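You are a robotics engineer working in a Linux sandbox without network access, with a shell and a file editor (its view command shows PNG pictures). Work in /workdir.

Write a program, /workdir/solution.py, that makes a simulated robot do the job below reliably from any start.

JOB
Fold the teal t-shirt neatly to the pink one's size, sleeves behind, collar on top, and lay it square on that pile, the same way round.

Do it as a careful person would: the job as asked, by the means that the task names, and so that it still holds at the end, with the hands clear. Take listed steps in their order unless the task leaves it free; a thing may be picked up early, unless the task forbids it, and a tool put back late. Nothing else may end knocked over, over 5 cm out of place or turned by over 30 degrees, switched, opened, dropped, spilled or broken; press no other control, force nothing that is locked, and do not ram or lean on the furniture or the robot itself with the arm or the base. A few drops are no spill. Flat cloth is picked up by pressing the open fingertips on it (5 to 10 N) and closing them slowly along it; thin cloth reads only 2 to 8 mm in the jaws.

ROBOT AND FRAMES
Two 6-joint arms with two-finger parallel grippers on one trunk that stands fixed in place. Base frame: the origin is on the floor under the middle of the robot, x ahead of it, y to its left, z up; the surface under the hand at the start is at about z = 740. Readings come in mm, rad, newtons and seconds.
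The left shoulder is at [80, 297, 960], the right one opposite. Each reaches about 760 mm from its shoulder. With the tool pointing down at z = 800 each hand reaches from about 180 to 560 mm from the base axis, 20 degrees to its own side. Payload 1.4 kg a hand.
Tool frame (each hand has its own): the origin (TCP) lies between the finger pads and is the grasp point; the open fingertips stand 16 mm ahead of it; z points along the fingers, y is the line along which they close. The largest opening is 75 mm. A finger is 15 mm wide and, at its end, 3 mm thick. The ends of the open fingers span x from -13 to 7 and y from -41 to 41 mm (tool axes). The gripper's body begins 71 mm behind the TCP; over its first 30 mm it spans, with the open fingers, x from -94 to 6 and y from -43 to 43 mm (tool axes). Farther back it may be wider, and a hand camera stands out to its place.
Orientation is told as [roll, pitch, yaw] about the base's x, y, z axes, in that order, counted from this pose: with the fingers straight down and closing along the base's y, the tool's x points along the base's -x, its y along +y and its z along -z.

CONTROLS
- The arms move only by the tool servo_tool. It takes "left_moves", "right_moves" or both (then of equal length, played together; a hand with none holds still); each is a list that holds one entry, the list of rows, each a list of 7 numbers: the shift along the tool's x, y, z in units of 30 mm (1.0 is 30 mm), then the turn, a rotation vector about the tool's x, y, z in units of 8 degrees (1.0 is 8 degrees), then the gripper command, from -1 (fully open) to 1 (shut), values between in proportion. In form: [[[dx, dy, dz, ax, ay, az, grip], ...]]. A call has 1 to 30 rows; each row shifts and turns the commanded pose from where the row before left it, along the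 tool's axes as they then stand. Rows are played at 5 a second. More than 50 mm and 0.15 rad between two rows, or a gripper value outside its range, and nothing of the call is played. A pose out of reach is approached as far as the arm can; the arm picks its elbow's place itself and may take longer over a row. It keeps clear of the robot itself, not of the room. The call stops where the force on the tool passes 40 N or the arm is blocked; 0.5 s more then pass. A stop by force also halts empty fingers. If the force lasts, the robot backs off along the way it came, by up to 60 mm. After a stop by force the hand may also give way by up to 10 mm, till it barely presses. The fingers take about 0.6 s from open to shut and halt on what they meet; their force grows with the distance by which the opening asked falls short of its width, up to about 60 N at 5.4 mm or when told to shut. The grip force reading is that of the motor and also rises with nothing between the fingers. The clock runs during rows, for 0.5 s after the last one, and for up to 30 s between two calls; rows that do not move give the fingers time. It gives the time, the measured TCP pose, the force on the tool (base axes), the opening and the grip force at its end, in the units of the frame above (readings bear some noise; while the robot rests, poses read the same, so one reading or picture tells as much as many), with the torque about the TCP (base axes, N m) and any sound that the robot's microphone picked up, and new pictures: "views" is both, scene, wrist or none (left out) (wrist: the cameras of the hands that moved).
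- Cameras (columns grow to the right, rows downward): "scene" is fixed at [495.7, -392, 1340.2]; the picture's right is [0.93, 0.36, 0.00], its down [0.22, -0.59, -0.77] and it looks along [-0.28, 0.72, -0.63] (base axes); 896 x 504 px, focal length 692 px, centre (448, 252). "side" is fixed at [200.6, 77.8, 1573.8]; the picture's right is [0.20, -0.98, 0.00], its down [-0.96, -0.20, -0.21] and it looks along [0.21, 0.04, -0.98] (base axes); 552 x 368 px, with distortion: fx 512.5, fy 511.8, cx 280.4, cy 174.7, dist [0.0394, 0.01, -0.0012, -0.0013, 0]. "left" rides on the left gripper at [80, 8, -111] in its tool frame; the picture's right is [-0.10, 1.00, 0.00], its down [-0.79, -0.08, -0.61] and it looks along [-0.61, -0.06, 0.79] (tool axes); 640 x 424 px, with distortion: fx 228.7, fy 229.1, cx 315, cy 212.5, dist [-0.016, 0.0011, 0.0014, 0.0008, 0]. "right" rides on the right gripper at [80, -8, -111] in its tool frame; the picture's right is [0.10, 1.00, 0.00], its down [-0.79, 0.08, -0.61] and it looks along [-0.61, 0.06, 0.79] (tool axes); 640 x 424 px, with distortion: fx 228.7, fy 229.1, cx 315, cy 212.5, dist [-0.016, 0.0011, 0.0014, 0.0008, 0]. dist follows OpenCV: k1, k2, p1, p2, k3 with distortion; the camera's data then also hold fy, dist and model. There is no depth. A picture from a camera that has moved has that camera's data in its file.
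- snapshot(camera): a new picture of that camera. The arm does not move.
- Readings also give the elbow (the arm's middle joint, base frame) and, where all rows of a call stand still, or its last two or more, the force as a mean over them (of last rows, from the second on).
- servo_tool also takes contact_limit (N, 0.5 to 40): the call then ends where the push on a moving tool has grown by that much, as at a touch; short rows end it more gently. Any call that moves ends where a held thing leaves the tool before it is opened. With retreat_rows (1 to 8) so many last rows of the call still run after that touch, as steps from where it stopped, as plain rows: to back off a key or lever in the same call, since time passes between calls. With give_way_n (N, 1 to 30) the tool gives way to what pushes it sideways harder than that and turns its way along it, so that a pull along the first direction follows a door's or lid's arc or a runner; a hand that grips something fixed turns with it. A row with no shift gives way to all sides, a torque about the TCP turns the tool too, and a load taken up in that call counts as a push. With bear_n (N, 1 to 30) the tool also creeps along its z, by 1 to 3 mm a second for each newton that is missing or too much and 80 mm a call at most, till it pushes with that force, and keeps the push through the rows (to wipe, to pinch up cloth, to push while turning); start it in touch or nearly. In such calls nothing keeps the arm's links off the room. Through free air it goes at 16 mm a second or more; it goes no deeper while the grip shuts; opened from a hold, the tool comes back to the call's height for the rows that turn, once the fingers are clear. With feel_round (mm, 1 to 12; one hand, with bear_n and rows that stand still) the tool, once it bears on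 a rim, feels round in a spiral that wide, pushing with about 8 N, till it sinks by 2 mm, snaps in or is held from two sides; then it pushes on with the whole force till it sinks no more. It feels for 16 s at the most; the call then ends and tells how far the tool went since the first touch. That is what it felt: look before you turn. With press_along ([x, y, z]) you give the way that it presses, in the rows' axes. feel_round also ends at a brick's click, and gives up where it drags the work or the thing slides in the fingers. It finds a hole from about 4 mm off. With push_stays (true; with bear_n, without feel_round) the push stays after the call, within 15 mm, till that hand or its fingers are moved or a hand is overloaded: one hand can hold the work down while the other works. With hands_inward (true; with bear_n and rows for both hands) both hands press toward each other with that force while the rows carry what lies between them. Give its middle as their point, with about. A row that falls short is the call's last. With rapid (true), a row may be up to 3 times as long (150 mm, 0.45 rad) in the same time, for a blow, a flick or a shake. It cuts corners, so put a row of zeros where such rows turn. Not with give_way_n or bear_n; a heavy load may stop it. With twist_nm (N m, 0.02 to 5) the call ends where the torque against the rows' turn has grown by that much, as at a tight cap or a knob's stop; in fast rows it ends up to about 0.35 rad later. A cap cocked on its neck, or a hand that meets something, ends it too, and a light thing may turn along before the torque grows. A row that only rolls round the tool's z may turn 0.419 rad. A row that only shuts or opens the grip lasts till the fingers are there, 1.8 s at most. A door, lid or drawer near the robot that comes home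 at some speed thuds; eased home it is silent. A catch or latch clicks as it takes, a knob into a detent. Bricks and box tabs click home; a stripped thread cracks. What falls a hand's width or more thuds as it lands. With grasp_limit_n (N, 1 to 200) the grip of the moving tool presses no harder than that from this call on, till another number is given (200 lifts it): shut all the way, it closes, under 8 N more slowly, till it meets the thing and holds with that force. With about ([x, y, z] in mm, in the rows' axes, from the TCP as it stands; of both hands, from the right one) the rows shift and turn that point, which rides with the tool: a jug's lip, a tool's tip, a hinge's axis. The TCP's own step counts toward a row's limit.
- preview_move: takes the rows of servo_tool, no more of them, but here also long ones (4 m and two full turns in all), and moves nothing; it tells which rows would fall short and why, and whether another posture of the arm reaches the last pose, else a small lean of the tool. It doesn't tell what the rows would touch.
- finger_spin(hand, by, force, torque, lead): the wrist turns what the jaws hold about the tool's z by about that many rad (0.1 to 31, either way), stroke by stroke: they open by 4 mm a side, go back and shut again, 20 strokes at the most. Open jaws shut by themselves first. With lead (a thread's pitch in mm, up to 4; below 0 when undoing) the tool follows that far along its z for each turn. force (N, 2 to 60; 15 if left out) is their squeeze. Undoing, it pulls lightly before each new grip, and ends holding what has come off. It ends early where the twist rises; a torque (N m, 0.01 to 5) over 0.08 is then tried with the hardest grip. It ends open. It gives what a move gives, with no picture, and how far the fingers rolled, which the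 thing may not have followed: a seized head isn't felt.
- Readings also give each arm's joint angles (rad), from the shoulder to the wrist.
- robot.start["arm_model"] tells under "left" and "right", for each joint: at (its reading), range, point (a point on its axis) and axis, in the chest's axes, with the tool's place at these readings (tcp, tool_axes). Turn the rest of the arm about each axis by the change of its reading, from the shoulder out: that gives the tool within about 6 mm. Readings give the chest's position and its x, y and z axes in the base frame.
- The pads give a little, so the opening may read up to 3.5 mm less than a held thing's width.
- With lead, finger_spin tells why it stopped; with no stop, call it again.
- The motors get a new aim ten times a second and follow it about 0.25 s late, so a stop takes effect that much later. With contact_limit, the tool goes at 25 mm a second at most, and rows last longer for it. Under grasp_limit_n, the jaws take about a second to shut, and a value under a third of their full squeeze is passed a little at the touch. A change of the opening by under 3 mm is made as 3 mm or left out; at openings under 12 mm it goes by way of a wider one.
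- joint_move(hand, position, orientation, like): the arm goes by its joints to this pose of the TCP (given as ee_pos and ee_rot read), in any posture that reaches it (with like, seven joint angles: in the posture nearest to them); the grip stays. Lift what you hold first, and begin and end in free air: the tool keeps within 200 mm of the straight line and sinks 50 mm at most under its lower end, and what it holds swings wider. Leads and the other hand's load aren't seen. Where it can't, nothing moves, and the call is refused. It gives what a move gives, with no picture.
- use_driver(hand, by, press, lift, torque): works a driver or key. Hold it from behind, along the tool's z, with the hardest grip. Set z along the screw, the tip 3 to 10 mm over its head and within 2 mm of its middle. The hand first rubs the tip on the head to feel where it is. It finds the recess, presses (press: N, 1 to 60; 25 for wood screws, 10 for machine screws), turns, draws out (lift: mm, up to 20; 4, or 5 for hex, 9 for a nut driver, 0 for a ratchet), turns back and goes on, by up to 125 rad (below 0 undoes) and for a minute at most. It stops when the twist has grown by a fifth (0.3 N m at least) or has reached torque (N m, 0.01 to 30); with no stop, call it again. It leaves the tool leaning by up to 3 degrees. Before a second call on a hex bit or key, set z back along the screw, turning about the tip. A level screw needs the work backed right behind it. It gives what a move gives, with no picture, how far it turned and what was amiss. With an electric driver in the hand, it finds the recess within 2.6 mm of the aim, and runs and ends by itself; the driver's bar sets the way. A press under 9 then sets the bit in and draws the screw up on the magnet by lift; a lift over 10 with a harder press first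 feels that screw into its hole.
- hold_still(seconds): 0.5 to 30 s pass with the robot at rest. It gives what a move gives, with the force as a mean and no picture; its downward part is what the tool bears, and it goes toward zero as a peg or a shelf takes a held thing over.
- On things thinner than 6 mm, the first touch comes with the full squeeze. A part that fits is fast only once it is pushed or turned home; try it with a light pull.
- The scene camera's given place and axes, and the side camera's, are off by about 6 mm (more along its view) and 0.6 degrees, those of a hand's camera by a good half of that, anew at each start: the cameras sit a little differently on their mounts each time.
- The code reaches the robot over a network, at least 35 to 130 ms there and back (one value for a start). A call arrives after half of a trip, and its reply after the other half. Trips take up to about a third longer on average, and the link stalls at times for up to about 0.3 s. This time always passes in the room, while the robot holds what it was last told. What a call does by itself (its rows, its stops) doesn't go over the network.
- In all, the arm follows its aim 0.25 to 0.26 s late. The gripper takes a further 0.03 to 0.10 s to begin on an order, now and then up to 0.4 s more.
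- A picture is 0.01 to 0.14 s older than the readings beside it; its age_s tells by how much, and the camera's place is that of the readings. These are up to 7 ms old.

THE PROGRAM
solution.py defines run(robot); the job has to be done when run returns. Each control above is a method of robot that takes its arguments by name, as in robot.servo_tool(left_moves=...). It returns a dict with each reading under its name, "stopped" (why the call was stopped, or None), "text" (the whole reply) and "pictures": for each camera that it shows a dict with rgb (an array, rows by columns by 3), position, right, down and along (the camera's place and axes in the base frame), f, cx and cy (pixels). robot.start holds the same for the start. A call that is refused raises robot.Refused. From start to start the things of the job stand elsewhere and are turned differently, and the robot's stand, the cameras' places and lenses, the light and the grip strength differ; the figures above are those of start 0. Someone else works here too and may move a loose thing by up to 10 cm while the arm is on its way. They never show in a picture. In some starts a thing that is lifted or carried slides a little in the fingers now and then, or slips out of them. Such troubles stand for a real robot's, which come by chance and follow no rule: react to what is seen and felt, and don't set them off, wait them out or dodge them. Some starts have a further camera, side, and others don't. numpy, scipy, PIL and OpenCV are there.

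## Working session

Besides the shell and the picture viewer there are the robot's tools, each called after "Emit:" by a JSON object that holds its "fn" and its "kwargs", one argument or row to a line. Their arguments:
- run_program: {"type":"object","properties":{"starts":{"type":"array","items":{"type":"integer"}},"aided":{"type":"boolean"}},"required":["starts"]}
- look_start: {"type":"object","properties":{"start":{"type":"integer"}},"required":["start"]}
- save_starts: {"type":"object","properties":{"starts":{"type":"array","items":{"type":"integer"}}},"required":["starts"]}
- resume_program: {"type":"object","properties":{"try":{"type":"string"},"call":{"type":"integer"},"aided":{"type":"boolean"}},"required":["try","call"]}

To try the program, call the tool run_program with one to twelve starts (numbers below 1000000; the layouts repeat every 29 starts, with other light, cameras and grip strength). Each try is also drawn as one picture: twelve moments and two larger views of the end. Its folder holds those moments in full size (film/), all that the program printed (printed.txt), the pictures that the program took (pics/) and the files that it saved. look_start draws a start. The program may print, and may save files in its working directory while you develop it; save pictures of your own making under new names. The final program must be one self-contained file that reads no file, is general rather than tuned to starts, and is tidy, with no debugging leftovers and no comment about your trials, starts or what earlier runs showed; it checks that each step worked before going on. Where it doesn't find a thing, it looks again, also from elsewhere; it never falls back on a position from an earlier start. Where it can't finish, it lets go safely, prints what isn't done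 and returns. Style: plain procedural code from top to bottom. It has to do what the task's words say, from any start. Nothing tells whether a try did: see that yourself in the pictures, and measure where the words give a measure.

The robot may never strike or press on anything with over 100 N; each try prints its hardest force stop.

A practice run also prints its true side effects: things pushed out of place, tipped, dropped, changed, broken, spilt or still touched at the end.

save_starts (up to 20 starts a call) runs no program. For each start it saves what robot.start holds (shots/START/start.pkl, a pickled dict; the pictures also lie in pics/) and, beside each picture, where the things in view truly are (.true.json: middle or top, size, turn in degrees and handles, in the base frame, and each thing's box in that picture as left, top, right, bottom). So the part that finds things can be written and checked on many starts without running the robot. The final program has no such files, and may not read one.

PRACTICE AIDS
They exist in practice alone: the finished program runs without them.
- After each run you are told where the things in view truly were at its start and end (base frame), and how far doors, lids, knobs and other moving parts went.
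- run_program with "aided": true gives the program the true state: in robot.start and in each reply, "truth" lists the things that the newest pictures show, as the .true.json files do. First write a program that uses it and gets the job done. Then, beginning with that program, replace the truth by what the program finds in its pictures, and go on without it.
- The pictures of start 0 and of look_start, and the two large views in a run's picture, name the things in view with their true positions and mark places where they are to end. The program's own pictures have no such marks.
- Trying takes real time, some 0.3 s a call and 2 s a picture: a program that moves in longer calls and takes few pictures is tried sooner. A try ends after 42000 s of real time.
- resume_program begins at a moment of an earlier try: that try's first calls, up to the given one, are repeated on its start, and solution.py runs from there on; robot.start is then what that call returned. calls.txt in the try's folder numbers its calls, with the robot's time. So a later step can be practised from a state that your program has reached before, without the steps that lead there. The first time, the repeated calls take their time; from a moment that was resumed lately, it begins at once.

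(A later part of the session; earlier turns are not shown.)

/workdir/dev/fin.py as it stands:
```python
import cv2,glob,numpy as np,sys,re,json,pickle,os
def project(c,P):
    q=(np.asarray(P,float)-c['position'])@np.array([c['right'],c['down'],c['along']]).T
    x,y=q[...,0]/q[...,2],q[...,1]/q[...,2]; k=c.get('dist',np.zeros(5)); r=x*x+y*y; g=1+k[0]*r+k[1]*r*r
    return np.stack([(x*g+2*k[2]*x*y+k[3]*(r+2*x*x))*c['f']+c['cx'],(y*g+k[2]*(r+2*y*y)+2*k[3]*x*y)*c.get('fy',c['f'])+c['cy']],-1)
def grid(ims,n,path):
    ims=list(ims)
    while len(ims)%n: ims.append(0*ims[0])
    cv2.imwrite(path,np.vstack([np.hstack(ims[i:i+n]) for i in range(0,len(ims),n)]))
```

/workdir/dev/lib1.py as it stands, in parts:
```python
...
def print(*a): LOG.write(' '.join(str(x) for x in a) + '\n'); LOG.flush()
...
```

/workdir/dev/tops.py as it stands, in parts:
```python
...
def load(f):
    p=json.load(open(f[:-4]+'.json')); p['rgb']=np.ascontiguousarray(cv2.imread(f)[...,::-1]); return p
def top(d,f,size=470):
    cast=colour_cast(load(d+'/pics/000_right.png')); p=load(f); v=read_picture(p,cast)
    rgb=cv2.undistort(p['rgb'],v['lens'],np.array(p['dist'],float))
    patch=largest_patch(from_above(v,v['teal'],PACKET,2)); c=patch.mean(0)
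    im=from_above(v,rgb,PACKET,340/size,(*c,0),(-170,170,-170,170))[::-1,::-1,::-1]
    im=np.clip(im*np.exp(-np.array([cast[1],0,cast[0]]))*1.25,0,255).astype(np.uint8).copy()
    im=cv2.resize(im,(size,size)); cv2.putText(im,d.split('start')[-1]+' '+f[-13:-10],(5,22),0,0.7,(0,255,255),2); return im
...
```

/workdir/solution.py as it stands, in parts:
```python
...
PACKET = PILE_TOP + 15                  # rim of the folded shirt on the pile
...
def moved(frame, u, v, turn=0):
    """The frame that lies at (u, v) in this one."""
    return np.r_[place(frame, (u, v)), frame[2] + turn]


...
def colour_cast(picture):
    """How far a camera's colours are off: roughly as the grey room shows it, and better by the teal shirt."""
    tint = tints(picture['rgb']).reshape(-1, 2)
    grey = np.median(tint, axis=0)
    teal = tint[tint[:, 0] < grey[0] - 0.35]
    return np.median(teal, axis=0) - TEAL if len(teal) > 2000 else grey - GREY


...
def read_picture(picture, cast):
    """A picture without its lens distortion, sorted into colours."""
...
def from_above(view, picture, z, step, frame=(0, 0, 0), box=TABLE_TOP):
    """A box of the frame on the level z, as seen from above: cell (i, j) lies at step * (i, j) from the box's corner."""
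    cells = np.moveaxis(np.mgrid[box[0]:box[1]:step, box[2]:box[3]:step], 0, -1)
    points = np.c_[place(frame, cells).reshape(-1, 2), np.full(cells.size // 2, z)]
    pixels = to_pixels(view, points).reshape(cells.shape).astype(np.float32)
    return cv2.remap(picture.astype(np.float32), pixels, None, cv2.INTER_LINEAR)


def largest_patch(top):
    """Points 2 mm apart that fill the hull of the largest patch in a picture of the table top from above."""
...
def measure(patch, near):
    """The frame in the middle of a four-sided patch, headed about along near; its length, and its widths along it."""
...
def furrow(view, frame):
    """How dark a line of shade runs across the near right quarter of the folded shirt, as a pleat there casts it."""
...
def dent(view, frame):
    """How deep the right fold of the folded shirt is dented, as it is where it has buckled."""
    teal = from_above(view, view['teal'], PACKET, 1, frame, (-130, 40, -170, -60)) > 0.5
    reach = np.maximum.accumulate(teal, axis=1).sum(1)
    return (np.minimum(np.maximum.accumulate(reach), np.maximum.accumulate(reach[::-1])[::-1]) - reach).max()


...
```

Emit:
{"fn": "run_program", "kwargs": {
  "starts": [351,352,354,356,358,361,365,368,370,374,378,379]
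}}

```text
start 351: the program ran to its end; ended at 185 s after 102 calls; force stops 0; side effects: none; picture: runs/053_start351/film.png
truly, at the start (base frame, mm): teal t-shirt middle [451.0, 185.0, 742.0], its own corners (two of the hem, then the upper outer ends) [[183.0, 354.0, 742.0], [201.0, -10.0, 743.0], [592.0, -82.0, 742.0], [564.0, 466.0, 743.0]], the middle of its top edge [675.0, 197.0, 742.0], 100% lying open; folded pink t-shirt middle [388.0, -301.0, 771.0], turned -100.0 degrees; folded grey t-shirt middle [386.0, -303.0, 750.0], turned -102.0 degrees; white card box inner wall middle [313.0, -438.0, 741.0], turned to 0.0 degrees (shut 90.0, open 0.0)
truly, at the end (base frame, mm): teal t-shirt middle [375.0, -286.0, 792.0], its own corners (two of the hem, then the upper outer ends) [[506.0, -249.0, 783.0], [478.0, -317.0, 783.0], [386.0, -238.0, 782.0], [408.0, -300.0, 787.0]], the middle of its top edge [489.0, -311.0, 797.0], 29% lying open; folded pink t-shirt middle [388.0, -301.0, 771.0], turned -100.0 degrees; folded grey t-shirt middle [386.0, -303.0, 750.0], turned -102.0 degrees; white card box inner wall middle [313.0, -438.0, 741.0], turned to 0.0 degrees (shut 90.0, open 0.0)
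truly, parts that move: white card box inner wall turns from 90 (shut) to 0 (open) degrees: 0 at the start, 0 to 0 on the way, 0 at the end; white card box wall top turns from 90 (shut) to 0 (open) degrees: 0 at the start, 0 to 0 on the way, 0 at the end; white card box right front ear turns from 90 (shut) to 0 (open) degrees: 0 at the start, 0 to 0 on the way, 0 at the end; white card box front wall turns from 90 (shut) to 0 (open) degrees: -0 at the start, -0 to -0 on the way, -0 at the end; white card box left front ear turns from 90 (shut) to 0 (open) degrees: 0 at the start, 0 to 0 on the way, 0 at the end; white card box left side turns from 90 (shut) to 0 (open) degrees: 0 at the start, 0 to 0 on the way, 0 at the end; white card box back wall turns from 90 (shut) to 0 (open) degrees: -0 at the start, -0 to -0 on the way, -0 at the end; white card box left back ear turns from 90 (shut) to 0 (open) degrees: 0 at the start, 0 to 0 on the way, 0 at the end
Its far, left, near and right edges lie 7, 1, 3 and 4 mm beyond those of the pink shirt.
Its far, left, near and right edges lie 7, 7, 5 and 5 mm beyond those of the pink shirt.
Done: the teal t-shirt lies folded on the pile.

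start 352: the program ran to its end; ended at 180 s after 102 calls; force stops 0; side effects: none; picture: runs/053_start352/film.png
truly, at the start (base frame, mm): teal t-shirt middle [441.0, 136.0, 742.0], its own corners (two of the hem, then the upper outer ends) [[180.0, 316.0, 742.0], [183.0, -49.0, 743.0], [571.0, -137.0, 742.0], [565.0, 412.0, 742.0]], the middle of its top edge [665.0, 138.0, 742.0], 100% lying open; folded pink t-shirt middle [391.0, -301.0, 771.0], turned -97.0 degrees; folded grey t-shirt middle [389.0, -304.0, 750.0], turned -100.0 degrees
truly, at the end (base frame, mm): teal t-shirt middle [373.0, -296.0, 793.0], its own corners (two of the hem, then the upper outer ends) [[498.0, -255.0, 783.0], [487.0, -337.0, 783.0], [386.0, -249.0, 782.0], [408.0, -312.0, 789.0]], the middle of its top edge [485.0, -319.0, 790.0], 28% lying open; folded pink t-shirt middle [391.0, -301.0, 771.0], turned -97.0 degrees; folded grey t-shirt middle [389.0, -304.0, 750.0], turned -100.0 degrees
truly, parts that move: white card box inner wall turns from 90 (shut) to 0 (open) degrees: 0 at the start, 0 to 0 on the way, 0 at the end; white card box wall top turns from 90 (shut) to 0 (open) degrees: 0 at the start, 0 to 0 on the way, 0 at the end; white card box front wall turns from 90 (shut) to 0 (open) degrees: -0 at the start, -0 to -0 on the way, -0 at the end; white card box left front ear turns from 90 (shut) to 0 (open) degrees: 0 at the start, 0 to 0 on the way, 0 at the end; white card box left side turns from 90 (shut) to 0 (open) degrees: 0 at the start, 0 to 0 on the way, 0 at the end; white card box back wall turns from 90 (shut) to 0 (open) degrees: -0 at the start, -0 to -0 on the way, -0 at the end; white card box left back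 ear turns from 90 (shut) to 0 (open) degrees: 0 at the start, 0 to 0 on the way, 0 at the end; white card box right front ear turns from 90 (shut) to 0 (open) degrees: 0 at the start, 0 to 0 on the way, 0 at the end
Its far, left, near and right edges lie -3, 0, 5 and -1 mm beyond those of the pink shirt.
Its far, left, near and right edges lie -2, 6, 6 and 0 mm beyond those of the pink shirt.
Done: the teal t-shirt lies folded on the pile.

start 354: the program ran to its end; ended at 186 s after 102 calls; force stops 0; side effects: none; picture: runs/053_start354/film.png
truly, at the start (base frame, mm): teal t-shirt middle [450.0, 137.0, 742.0], its own corners (two of the hem, then the upper outer ends) [[205.0, 338.0, 742.0], [178.0, -26.0, 743.0], [556.0, -146.0, 743.0], [597.0, 401.0, 743.0]], the middle of its top edge [673.0, 121.0, 742.0], 100% lying open; folded pink t-shirt middle [360.0, -296.0, 771.0], turned -100.0 degrees; folded grey t-shirt middle [358.0, -299.0, 750.0], turned -102.0 degrees
truly, at the end (base frame, mm): teal t-shirt middle [348.0, -296.0, 793.0], its own corners (two of the hem, then the upper outer ends) [[474.0, -258.0, 783.0], [463.0, -329.0, 783.0], [385.0, -245.0, 782.0], [383.0, -337.0, 796.0]], the middle of its top edge [457.0, -315.0, 794.0], 27% lying open; folded pink t-shirt middle [360.0, -296.0, 771.0], turned -100.0 degrees; folded grey t-shirt middle [358.0, -299.0, 750.0], turned -102.0 degrees
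truly, parts that move: white card box inner wall turns from 90 (shut) to 0 (open) degrees: 0 at the start, 0 to 0 on the way, 0 at the end; white card box wall top turns from 90 (shut) to 0 (open) degrees: 0 at the start, 0 to 0 on the way, 0 at the end; white card box front wall turns from 90 (shut) to 0 (open) degrees: -0 at the start, -0 to -0 on the way, -0 at the end; white card box left front ear turns from 90 (shut) to 0 (open) degrees: 0 at the start, 0 to 0 on the way, 0 at the end; white card box left side turns from 90 (shut) to 0 (open) degrees: 0 at the start, 0 to 0 on the way, 0 at the end; white card box back wall turns from 90 (shut) to 0 (open) degrees: -0 at the start, -0 to -0 on the way, -0 at the end; white card box left back ear turns from 90 (shut) to 0 (open) degrees: 0 at the start, 0 to 0 on the way, 0 at the end; white card box right front ear turns from 90 (shut) to 0 (open) degrees: 0 at the start, 0 to 0 on the way, 0 at the end
Its far, left, near and right edges lie 1, -8, 10 and 2 mm beyond those of the pink shirt.
Its far, left, near and right edges lie 1, -8, 9 and 2 mm beyond those of the pink shirt.
Done: the teal t-shirt lies folded on the pile.

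start 356: the program ran to its end; ended at 176 s after 102 calls; force stops 0; side effects: none; picture: runs/053_start356/film.png
truly, at the start (base frame, mm): teal t-shirt middle [506.0, 202.0, 742.0], its own corners (two of the hem, then the upper outer ends) [[248.0, 386.0, 742.0], [245.0, 22.0, 743.0], [630.0, -74.0, 743.0], [635.0, 475.0, 743.0]], the middle of its top edge [730.0, 200.0, 742.0], 100% lying open; folded pink t-shirt middle [404.0, -269.0, 771.0], turned -92.0 degrees; folded grey t-shirt middle [401.0, -268.0, 750.0], turned -94.0 degrees
truly, at the end (base frame, mm): teal t-shirt middle [394.0, -265.0, 793.0], its own corners (two of the hem, then the upper outer ends) [[518.0, -208.0, 783.0], [508.0, -282.0, 786.0], [414.0, -211.0, 782.0], [432.0, -297.0, 790.0]], the middle of its top edge [507.0, -263.0, 795.0], 28% lying open; folded pink t-shirt middle [404.0, -269.0, 771.0], turned -92.0 degrees; folded grey t-shirt middle [401.0, -268.0, 750.0], turned -94.0 degrees; white card box inner wall middle [363.0, -438.0, 741.0], turned to 0.0 degrees (shut 90.0, open 0.0)
truly, parts that move: white card box inner wall turns from 90 (shut) to 0 (open) degrees: 0 at the start, 0 to 0 on the way, 0 at the end; white card box right front ear turns from 90 (shut) to 0 (open) degrees: 0 at the start, 0 to 0 on the way, 0 at the end; white card box wall top turns from 90 (shut) to 0 (open) degrees: 0 at the start, 0 to 0 on the way, 0 at the end; white card box front wall turns from 90 (shut) to 0 (open) degrees: -0 at the start, -0 to -0 on the way, -0 at the end; white card box right side turns from 90 (shut) to 0 (open) degrees: 0 at the start, 0 to 0 on the way, 0 at the end; white card box left front ear turns from 90 (shut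) to 0 (open) degrees: 0 at the start, 0 to 0 on the way, 0 at the end; white card box left side turns from 90 (shut) to 0 (open) degrees: 0 at the start, 0 to 0 on the way, 0 at the end; white card box back wall turns from 90 (shut) to 0 (open) degrees: -0 at the start, -0 to -0 on the way, -0 at the end
Its far, left, near and right edges lie 9, -2, 5 and -3 mm beyond those of the pink shirt.
Its far, left, near and right edges lie 7, -1, 5 and -1 mm beyond those of the pink shirt.
Done: the teal t-shirt lies folded on the pile.

start 358: the program ran to its end; ended at 179 s after 102 calls; force stops 0; side effects: none; picture: runs/053_start358/film.png
truly, at the start (base frame, mm): teal t-shirt middle [439.0, 130.0, 742.0], its own corners (two of the hem, then the upper outer ends) [[185.0, 320.0, 742.0], [174.0, -44.0, 743.0], [557.0, -149.0, 743.0], [574.0, 400.0, 743.0]], the middle of its top edge [663.0, 122.0, 742.0], 100% lying open; folded pink t-shirt middle [405.0, -330.0, 771.0], turned -82.0 degrees; folded grey t-shirt middle [406.0, -321.0, 750.0], turned -84.0 degrees
truly, at the end (base frame, mm): teal t-shirt middle [396.0, -333.0, 792.0], its own corners (two of the hem, then the upper outer ends) [[505.0, -250.0, 783.0], [520.0, -347.0, 783.0], [403.0, -288.0, 782.0], [444.0, -333.0, 785.0]], the middle of its top edge [508.0, -319.0, 788.0], 30% lying open; folded pink t-shirt middle [405.0, -330.0, 771.0], turned -82.0 degrees; folded grey t-shirt middle [406.0, -321.0, 750.0], turned -84.0 degrees
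truly, parts that move: white card box inner wall turns from 90 (shut) to 0 (open) degrees: 0 at the start, 0 to 0 on the way, 0 at the end; white card box wall top turns from 90 (shut) to 0 (open) degrees: 0 at the start, 0 to 0 on the way, 0 at the end; white card box front wall turns from 90 (shut) to 0 (open) degrees: -0 at the start, -0 to -0 on the way, -0 at the end; white card box left front ear turns from 90 (shut) to 0 (open) degrees: 0 at the start, 0 to 0 on the way, 0 at the end; white card box left side turns from 90 (shut) to 0 (open) degrees: 0 at the start, 0 to 0 on the way, 0 at the end; white card box left back ear turns from 90 (shut) to 0 (open) degrees: 0 at the start, 0 to 0 on the way, 0 at the end; white card box back wall turns from 90 (shut) to 0 (open) degrees: -0 at the start, -0 to -0 on the way, -0 at the end; white card box right front ear turns from 90 (shut) to 0 (open) degrees: 0 at the start, 0 to 0 on the way, 0 at the end
Its far, left, near and right edges lie 5, 0, 4 and 6 mm beyond those of the pink shirt.
Its far, left, near and right edges lie 3, 5, 3 and 7 mm beyond those of the pink shirt.
Done: the teal t-shirt lies folded on the pile.

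start 361: the program ran to its end; ended at 173 s after 102 calls; force stops 0; side effects: none; picture: runs/053_start361/film.png
truly, at the start (base frame, mm): teal t-shirt middle [473.0, 185.0, 742.0], its own corners (two of the hem, then the upper outer ends) [[210.0, 363.0, 742.0], [217.0, -2.0, 743.0], [605.0, -87.0, 743.0], [595.0, 461.0, 743.0]], the middle of its top edge [697.0, 189.0, 742.0], 100% lying open; folded pink t-shirt middle [500.0, -288.0, 771.0], turned -84.0 degrees; folded grey t-shirt middle [500.0, -281.0, 750.0], turned -86.0 degrees
truly, at the end (base frame, mm): teal t-shirt middle [488.0, -284.0, 793.0], its own corners (two of the hem, then the upper outer ends) [[599.0, -209.0, 783.0], [589.0, -262.0, 783.0], [500.0, -217.0, 782.0], [523.0, -297.0, 796.0]], the middle of its top edge [608.0, -280.0, 795.0], 27% lying open; folded pink t-shirt middle [500.0, -288.0, 771.0], turned -84.0 degrees; folded grey t-shirt middle [500.0, -281.0, 750.0], turned -86.0 degrees; white card box inner wall middle [363.0, -438.0, 741.0], turned to 0.0 degrees (shut 90.0, open 0.0)
truly, parts that move: white card box inner wall turns from 90 (shut) to 0 (open) degrees: 0 at the start, 0 to 0 on the way, 0 at the end; white card box right front ear turns from 90 (shut) to 0 (open) degrees: 0 at the start, 0 to 0 on the way, 0 at the end; white card box wall top turns from 90 (shut) to 0 (open) degrees: 0 at the start, 0 to 0 on the way, 0 at the end; white card box front wall turns from 90 (shut) to 0 (open) degrees: -0 at the start, -0 to -0 on the way, -0 at the end; white card box right side turns from 90 (shut) to 0 (open) degrees: 0 at the start, 0 to 0 on the way, 0 at the end; white card box left front ear turns from 90 (shut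) to 0 (open) degrees: 0 at the start, 0 to 0 on the way, 0 at the end; white card box right back ear turns from 90 (shut) to 0 (open) degrees: 0 at the start, 0 to 0 on the way, 0 at the end; white card box left side turns from 90 (shut) to 0 (open) degrees: 0 at the start, 0 to 0 on the way, 0 at the end
Its far, left, near and right edges lie 10, -11, 10 and -4 mm beyond those of the pink shirt.
Its far, left, near and right edges lie 6, -7, 10 and -3 mm beyond those of the pink shirt.
Done: the teal t-shirt lies folded on the pile.

start 365: the program ran to its end; ended at 187 s after 102 calls; force stops 0; side effects: none; picture: runs/053_start365/film.png
truly, at the start (base frame, mm): teal t-shirt middle [473.0, 132.0, 742.0], its own corners (two of the hem, then the upper outer ends) [[218.0, 320.0, 742.0], [209.0, -45.0, 743.0], [594.0, -146.0, 743.0], [606.0, 403.0, 743.0]], the middle of its top edge [697.0, 126.0, 742.0], 100% lying open; folded pink t-shirt middle [433.0, -314.0, 771.0], turned -101.0 degrees; folded grey t-shirt middle [431.0, -316.0, 750.0], turned -104.0 degrees
truly, at the end (base frame, mm): teal t-shirt middle [430.0, -301.0, 792.0], its own corners (two of the hem, then the upper outer ends) [[553.0, -259.0, 783.0], [548.0, -353.0, 782.0], [454.0, -248.0, 782.0], [470.0, -312.0, 787.0]], the middle of its top edge [540.0, -324.0, 789.0], 28% lying open; folded pink t-shirt middle [433.0, -314.0, 771.0], turned -101.0 degrees; folded grey t-shirt middle [431.0, -316.0, 750.0], turned -104.0 degrees
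truly, parts that move: white card box inner wall turns from 90 (shut) to 0 (open) degrees: 0 at the start, 0 to 0 on the way, 0 at the end; white card box wall top turns from 90 (shut) to 0 (open) degrees: 0 at the start, 0 to 0 on the way, 0 at the end; white card box right front ear turns from 90 (shut) to 0 (open) degrees: 0 at the start, 0 to 0 on the way, 0 at the end; white card box front wall turns from 90 (shut) to 0 (open) degrees: -0 at the start, -0 to -0 on the way, -0 at the end; white card box left front ear turns from 90 (shut) to 0 (open) degrees: 0 at the start, 0 to 0 on the way, 0 at the end; white card box right side turns from 90 (shut) to 0 (open) degrees: 0 at the start, 0 to 0 on the way, 0 at the end; white card box left side turns from 90 (shut) to 0 (open) degrees: 0 at the start, 0 to 0 on the way, 0 at the end; white card box right back ear turns from 90 (shut) to 0 (open) degrees: 0 at the start, 0 to 0 on the way, 0 at the end
Its far, left, near and right edges lie 16, 8, -5 and -13 mm beyond those of the pink shirt.
Its far, left, near and right edges lie 15, 15, -5 and -7 mm beyond those of the pink shirt.
Done: the teal t-shirt lies folded on the pile.

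start 368: the program ran to its end; ended at 183 s after 102 calls; force stops 0; side effects: none; picture: runs/053_start368/film.png
truly, at the start (base frame, mm): teal t-shirt middle [487.0, 140.0, 742.0], its own corners (two of the hem, then the upper outer ends) [[233.0, 330.0, 742.0], [222.0, -35.0, 743.0], [606.0, -139.0, 743.0], [622.0, 410.0, 743.0]], the middle of its top edge [711.0, 133.0, 742.0], 100% lying open; folded pink t-shirt middle [441.0, -340.0, 771.0], turned -86.0 degrees; folded grey t-shirt middle [440.0, -334.0, 750.0], turned -89.0 degrees
truly, at the end (base frame, mm): teal t-shirt middle [434.0, -331.0, 794.0], its own corners (two of the hem, then the upper outer ends) [[543.0, -253.0, 783.0], [550.0, -324.0, 783.0], [458.0, -264.0, 782.0], [481.0, -332.0, 788.0]], the middle of its top edge [538.0, -326.0, 794.0], 27% lying open; folded pink t-shirt middle [441.0, -340.0, 771.0], turned -86.0 degrees; folded grey t-shirt middle [440.0, -334.0, 750.0], turned -89.0 degrees
truly, parts that move: white card box inner wall turns from 90 (shut) to 0 (open) degrees: 0 at the start, 0 to 0 on the way, 0 at the end; white card box wall top turns from 90 (shut) to 0 (open) degrees: 0 at the start, 0 to 0 on the way, 0 at the end; white card box front wall turns from 90 (shut) to 0 (open) degrees: -0 at the start, -0 to -0 on the way, -0 at the end; white card box left front ear turns from 90 (shut) to 0 (open) degrees: 0 at the start, 0 to 0 on the way, 0 at the end; white card box left side turns from 90 (shut) to 0 (open) degrees: 0 at the start, 0 to 0 on the way, 0 at the end; white card box back wall turns from 90 (shut) to 0 (open) degrees: -0 at the start, -0 to -0 on the way, -0 at the end; white card box left back ear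 turns from 90 (shut) to 0 (open) degrees: 0 at the start, 0 to 0 on the way, 0 at the end; white card box right front ear turns from 90 (shut) to 0 (open) degrees: 0 at the start, 0 to 0 on the way, 0 at the end
Its far, left, near and right edges lie 1, -3, 2 and -11 mm beyond those of the pink shirt.
Its far, left, near and right edges lie 3, 6, 4 and -10 mm beyond those of the pink shirt.
Done: the teal t-shirt lies folded on the pile.

start 370: the program ran to its end; ended at 187 s after 102 calls; force stops 0; side effects: none; picture: runs/053_start370/film.png
truly, at the start (base frame, mm): teal t-shirt middle [483.0, 137.0, 742.0], its own corners (two of the hem, then the upper outer ends) [[241.0, 342.0, 742.0], [208.0, -21.0, 743.0], [585.0, -147.0, 742.0], [634.0, 399.0, 742.0]], the middle of its top edge [706.0, 117.0, 742.0], 100% lying open; folded pink t-shirt middle [335.0, -330.0, 771.0], turned -81.0 degrees; folded grey t-shirt middle [335.0, -321.0, 750.0], turned -84.0 degrees; white card box inner wall middle [313.0, -488.0, 741.0], turned to 0.0 degrees (shut 90.0, open 0.0)
truly, at the end (base frame, mm): teal t-shirt middle [330.0, -327.0, 795.0], its own corners (two of the hem, then the upper outer ends) [[442.0, -261.0, 783.0], [455.0, -341.0, 782.0], [335.0, -269.0, 782.0], [370.0, -311.0, 786.0]], the middle of its top edge [441.0, -313.0, 788.0], 27% lying open; folded pink t-shirt middle [335.0, -330.0, 771.0], turned -81.0 degrees; folded grey t-shirt middle [335.0, -321.0, 750.0], turned -84.0 degrees
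truly, parts that move: white card box inner wall turns from 90 (shut) to 0 (open) degrees: 0 at the start, 0 to 0 on the way, 0 at the end; white card box wall top turns from 90 (shut) to 0 (open) degrees: 0 at the start, 0 to 0 on the way, 0 at the end; white card box front wall turns from 90 (shut) to 0 (open) degrees: -0 at the start, -0 to -0 on the way, -0 at the end; white card box left front ear turns from 90 (shut) to 0 (open) degrees: 0 at the start, 0 to 0 on the way, 0 at the end; white card box left side turns from 90 (shut) to 0 (open) degrees: 0 at the start, 0 to 0 on the way, 0 at the end; white card box left back ear turns from 90 (shut) to 0 (open) degrees: 0 at the start, 0 to 0 on the way, 0 at the end; white card box back wall turns from 90 (shut) to 0 (open) degrees: -0 at the start, -0 to -0 on the way, -0 at the end; white card box right front ear turns from 90 (shut) to 0 (open) degrees: 0 at the start, 0 to 0 on the way, 0 at the end
Its far, left, near and right edges lie 10, 1, -6 and -9 mm beyond those of the pink shirt.
Its far, left, near and right edges lie 9, 2, -5 and -8 mm beyond those of the pink shirt.
Done: the teal t-shirt lies folded on the pile.

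start 374: the program ran to its end; ended at 187 s after 102 calls; force stops 0; side effects: none; picture: runs/053_start374/film.png
truly, at the start (base frame, mm): teal t-shirt middle [447.0, 95.0, 742.0], its own corners (two of the hem, then the upper outer ends) [[187.0, 277.0, 742.0], [187.0, -87.0, 743.0], [574.0, -179.0, 743.0], [574.0, 369.0, 743.0]], the middle of its top edge [671.0, 95.0, 742.0], 100% lying open; folded pink t-shirt middle [360.0, -336.0, 771.0], turned -76.0 degrees; folded grey t-shirt middle [359.0, -326.0, 750.0], turned -79.0 degrees
truly, at the end (base frame, mm): teal t-shirt middle [355.0, -337.0, 793.0], its own corners (two of the hem, then the upper outer ends) [[448.0, -246.0, 783.0], [477.0, -325.0, 783.0], [348.0, -281.0, 782.0], [405.0, -326.0, 785.0]], the middle of its top edge [468.0, -313.0, 790.0], 28% lying open; folded pink t-shirt middle [360.0, -336.0, 771.0], turned -76.0 degrees; folded grey t-shirt middle [359.0, -326.0, 750.0], turned -79.0 degrees
truly, parts that move: white card box inner wall turns from 90 (shut) to 0 (open) degrees: 0 at the start, 0 to 0 on the way, 0 at the end; white card box wall top turns from 90 (shut) to 0 (open) degrees: 0 at the start, 0 to 0 on the way, 0 at the end; white card box front wall turns from 90 (shut) to 0 (open) degrees: -0 at the start, -0 to -0 on the way, -0 at the end; white card box left front ear turns from 90 (shut) to 0 (open) degrees: 0 at the start, 0 to 0 on the way, 0 at the end; white card box left side turns from 90 (shut) to 0 (open) degrees: 0 at the start, 0 to 0 on the way, 0 at the end; white card box back wall turns from 90 (shut) to 0 (open) degrees: -0 at the start, -0 to -0 on the way, -0 at the end; white card box left back ear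 turns from 90 (shut) to 0 (open) degrees: 0 at the start, 0 to 0 on the way, 0 at the end; white card box right front ear turns from 90 (shut) to 0 (open) degrees: 0 at the start, 0 to 0 on the way, 0 at the end
Its far, left, near and right edges lie 8, -3, 2 and -4 mm beyond those of the pink shirt.
Its far, left, near and right edges lie 7, -1, 3 and -3 mm beyond those of the pink shirt.
Done: the teal t-shirt lies folded on the pile.

start 378: the program ran to its end; ended at 175 s after 104 calls; force stops 0; side effects: none; picture: runs/053_start378/film.png
truly, at the start (base frame, mm): teal t-shirt middle [432.0, 127.0, 742.0], its own corners (two of the hem, then the upper outer ends) [[169.0, 304.0, 742.0], [176.0, -61.0, 743.0], [565.0, -145.0, 743.0], [553.0, 404.0, 743.0]], the middle of its top edge [656.0, 132.0, 742.0], 100% lying open; folded pink t-shirt middle [324.0, -346.0, 771.0], turned -90.0 degrees; folded grey t-shirt middle [321.0, -343.0, 750.0], turned -92.0 degrees
truly, at the end (base frame, mm): teal t-shirt middle [317.0, -339.0, 794.0], its own corners (two of the hem, then the upper outer ends) [[434.0, -284.0, 783.0], [435.0, -360.0, 783.0], [324.0, -293.0, 782.0], [364.0, -342.0, 787.0]], the middle of its top edge [432.0, -341.0, 791.0], 28% lying open; folded pink t-shirt middle [324.0, -346.0, 771.0], turned -90.0 degrees; folded grey t-shirt middle [321.0, -343.0, 750.0], turned -92.0 degrees
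truly, parts that move: white card box inner wall turns from 90 (shut) to 0 (open) degrees: 0 at the start, 0 to 0 on the way, 0 at the end; white card box wall top turns from 90 (shut) to 0 (open) degrees: 0 at the start, 0 to 0 on the way, 0 at the end; white card box front wall turns from 90 (shut) to 0 (open) degrees: -0 at the start, -0 to -0 on the way, -0 at the end; white card box left front ear turns from 90 (shut) to 0 (open) degrees: 0 at the start, 0 to 0 on the way, 0 at the end; white card box left side turns from 90 (shut) to 0 (open) degrees: 0 at the start, 0 to 0 on the way, 0 at the end; white card box back wall turns from 90 (shut) to 0 (open) degrees: -0 at the start, -0 to -0 on the way, -0 at the end; white card box left back ear turns from 90 (shut) to 0 (open) degrees: 0 at the start, 0 to 0 on the way, 0 at the end; white card box right front ear turns from 90 (shut) to 0 (open) degrees: 0 at the start, 0 to 0 on the way, 0 at the end
Its far, left, near and right edges lie 7, 6, 3 and -5 mm beyond those of the pink shirt.
Its far, left, near and right edges lie 7, 9, 3 and -4 mm beyond those of the pink shirt.
Not done: it has a pleat.

start 379: the program ran to its end; ended at 188 s after 102 calls; force stops 0; side effects: none; picture: runs/053_start379/film.png
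truly, at the start (base frame, mm): teal t-shirt middle [475.0, 139.0, 742.0], its own corners (two of the hem, then the upper outer ends) [[227.0, 337.0, 742.0], [205.0, -27.0, 743.0], [585.0, -142.0, 743.0], [618.0, 406.0, 743.0]], the middle of its top edge [699.0, 126.0, 742.0], 100% lying open; folded pink t-shirt middle [348.0, -340.0, 771.0], turned -86.0 degrees; folded grey t-shirt middle [348.0, -334.0, 750.0], turned -88.0 degrees
truly, at the end (base frame, mm): teal t-shirt middle [341.0, -333.0, 794.0], its own corners (two of the hem, then the upper outer ends) [[454.0, -277.0, 783.0], [456.0, -349.0, 783.0], [362.0, -268.0, 782.0], [369.0, -350.0, 798.0]], the middle of its top edge [457.0, -326.0, 798.0], 28% lying open; folded pink t-shirt middle [348.0, -340.0, 771.0], turned -86.0 degrees; folded grey t-shirt middle [348.0, -334.0, 750.0], turned -88.0 degrees
truly, parts that move: white card box inner wall turns from 90 (shut) to 0 (open) degrees: 0 at the start, 0 to 0 on the way, 0 at the end; white card box wall top turns from 90 (shut) to 0 (open) degrees: 0 at the start, 0 to 0 on the way, 0 at the end; white card box right front ear turns from 90 (shut) to 0 (open) degrees: 0 at the start, 0 to 0 on the way, 0 at the end; white card box front wall turns from 90 (shut) to 0 (open) degrees: -0 at the start, -0 to -0 on the way, -0 at the end; white card box left front ear turns from 90 (shut) to 0 (open) degrees: 0 at the start, 0 to 0 on the way, 0 at the end; white card box left side turns from 90 (shut) to 0 (open) degrees: 0 at the start, 0 to 0 on the way, 0 at the end; white card box left back ear turns from 90 (shut) to 0 (open) degrees: 0 at the start, 0 to 0 on the way, 0 at the end; white card box back wall turns from 90 (shut) to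 0 (open) degrees: -0 at the start, -0 to -0 on the way, -0 at the end
Its far, left, near and right edges lie 12, 3, 0 and -18 mm beyond those of the pink shirt.
Its far, left, near and right edges lie 12, 6, 1 and -15 mm beyond those of the pink shirt.
Done: the teal t-shirt lies folded on the pile.
```

```bash
cd /workdir && cmp solution.py runs/053_start378/solution.py && echo same && python3 dev/tops.py 053 && python3 - <<'E'
import sys; sys.path.insert(0,'/workdir/dev')
from tops import *
d='/workdir/runs/053_start378'; ps=sorted(glob.glob(d+'/pics/*right.png'))[-4:]
cv2.imwrite('/tmp/b.png',np.hstack([top(d,p,800) for p in ps[1::2]]))
cast=colour_cast(load(d+'/pics/000_right.png'))
for p in ps[1::2]:
    v=read_picture(load(p),cast); f=moved(measure(largest_patch(from_above(v,v['teal'],PACKET,2)),0)[0],-4,-3)
    print(p[-13:],'dent',dent(v,f),'furrow %.2f'%furrow(v,f))
E
```

```text
same
109_right.png dent 1 furrow 0.12
124_right.png dent 1 furrow 0.23
```

View /tmp/a.png

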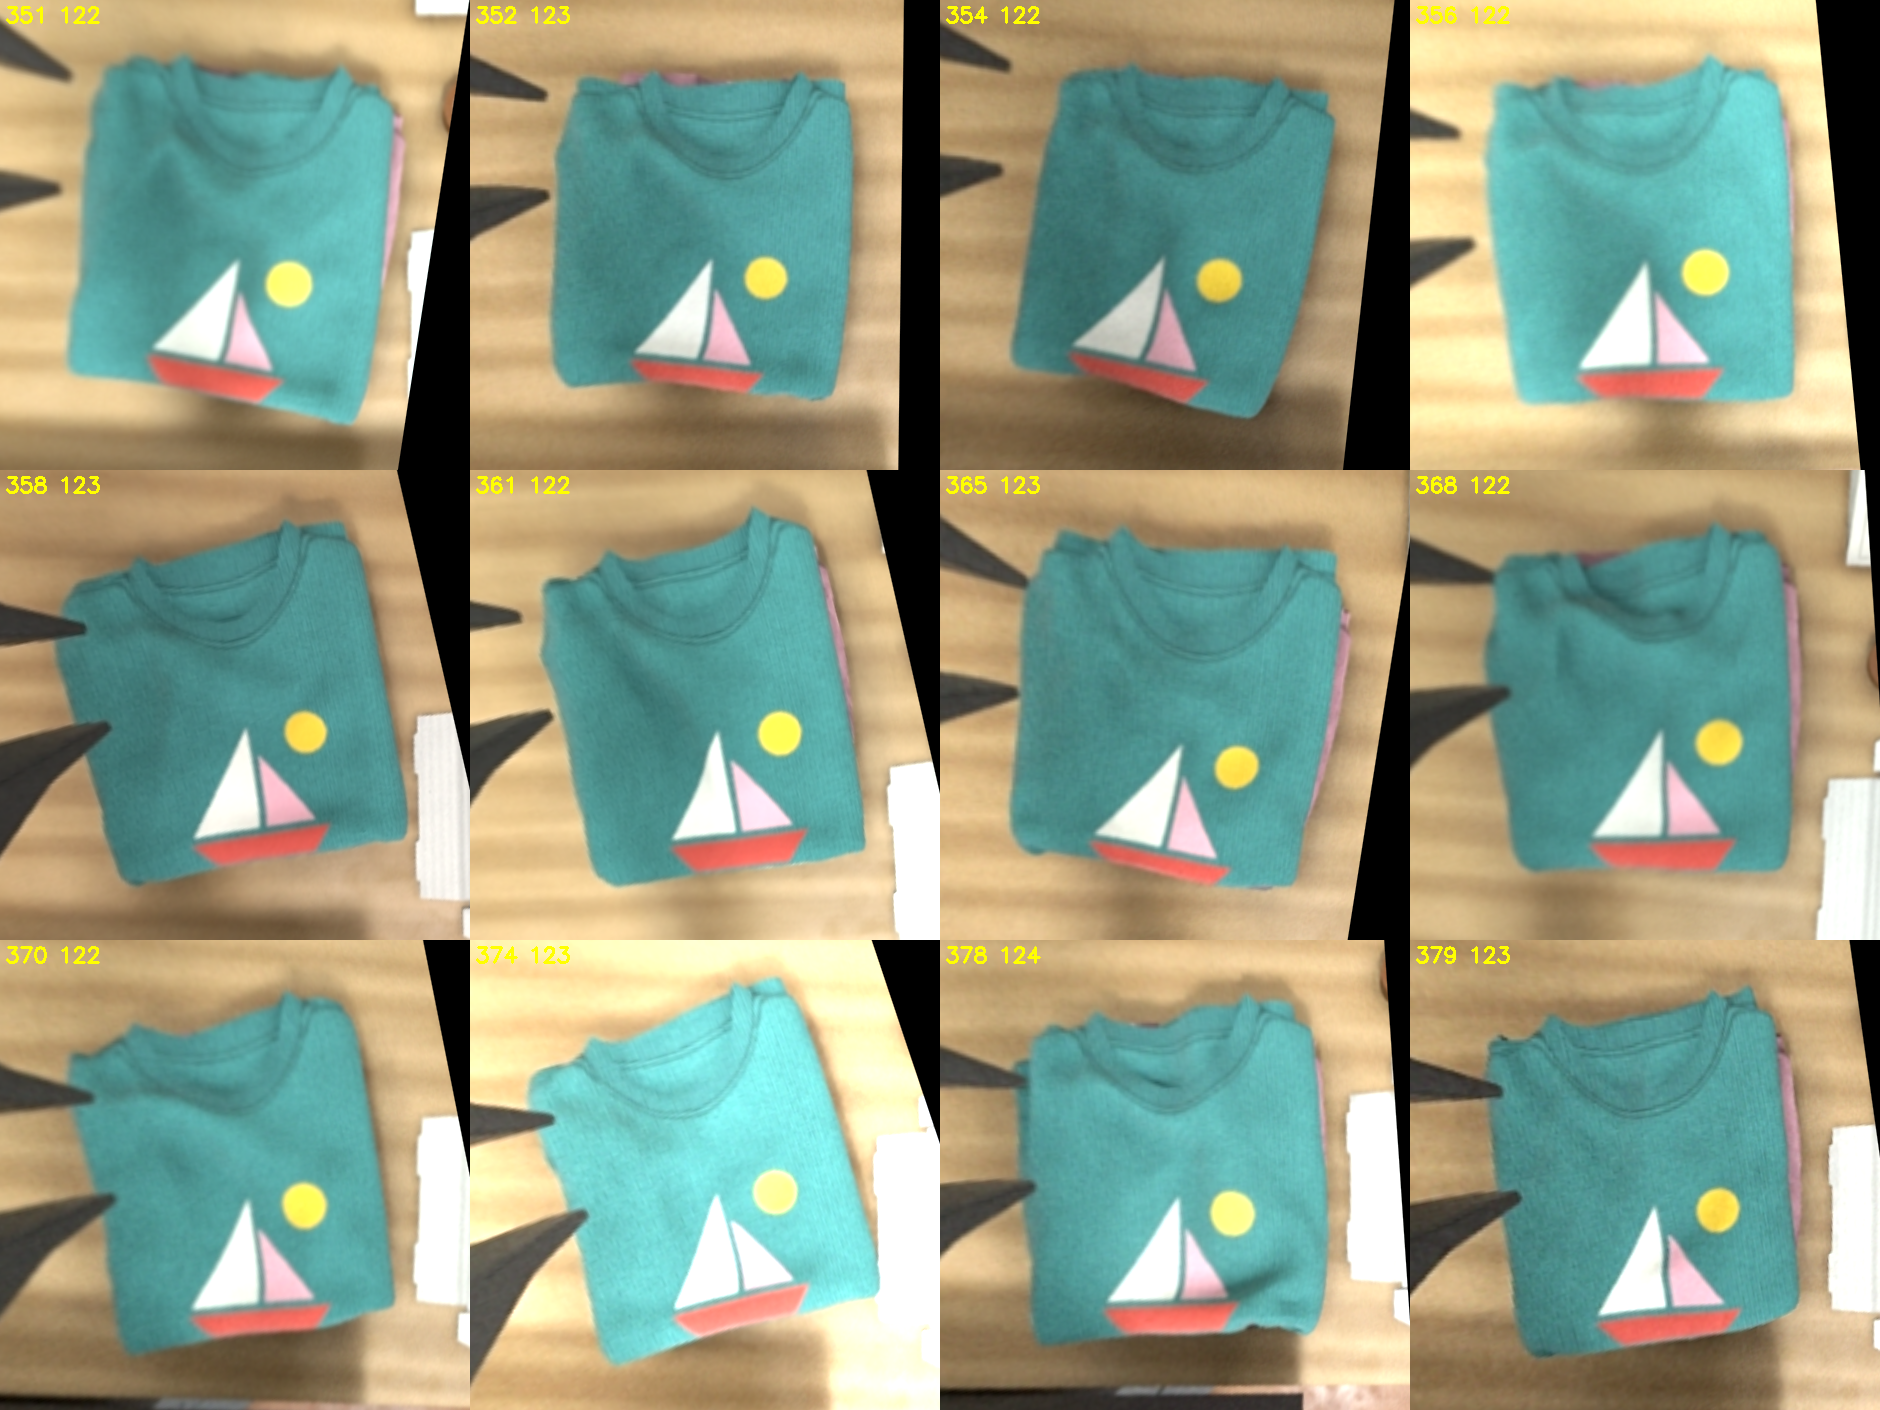

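View /tmp/b.png

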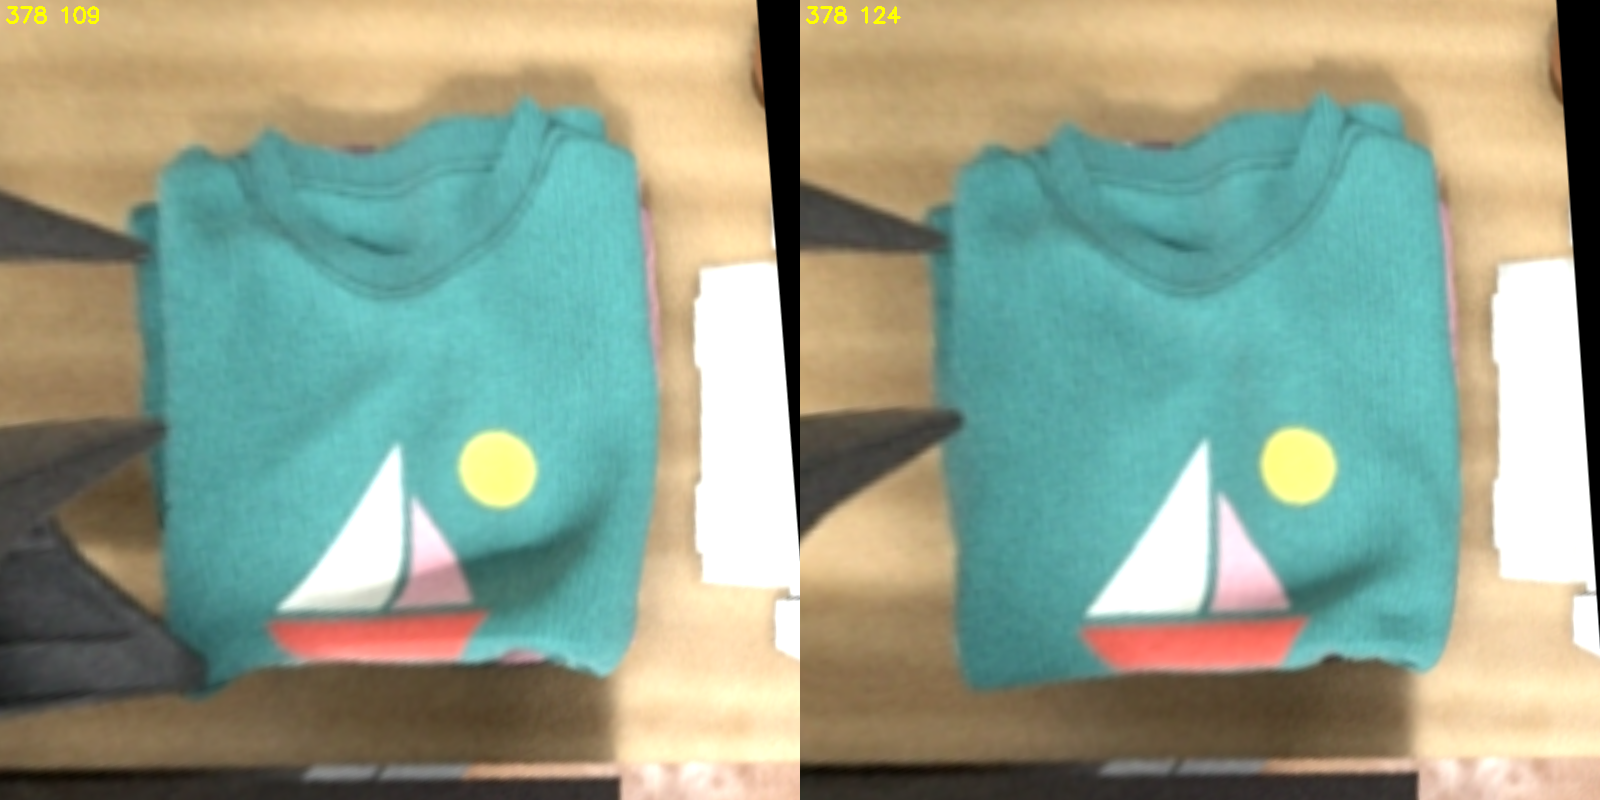

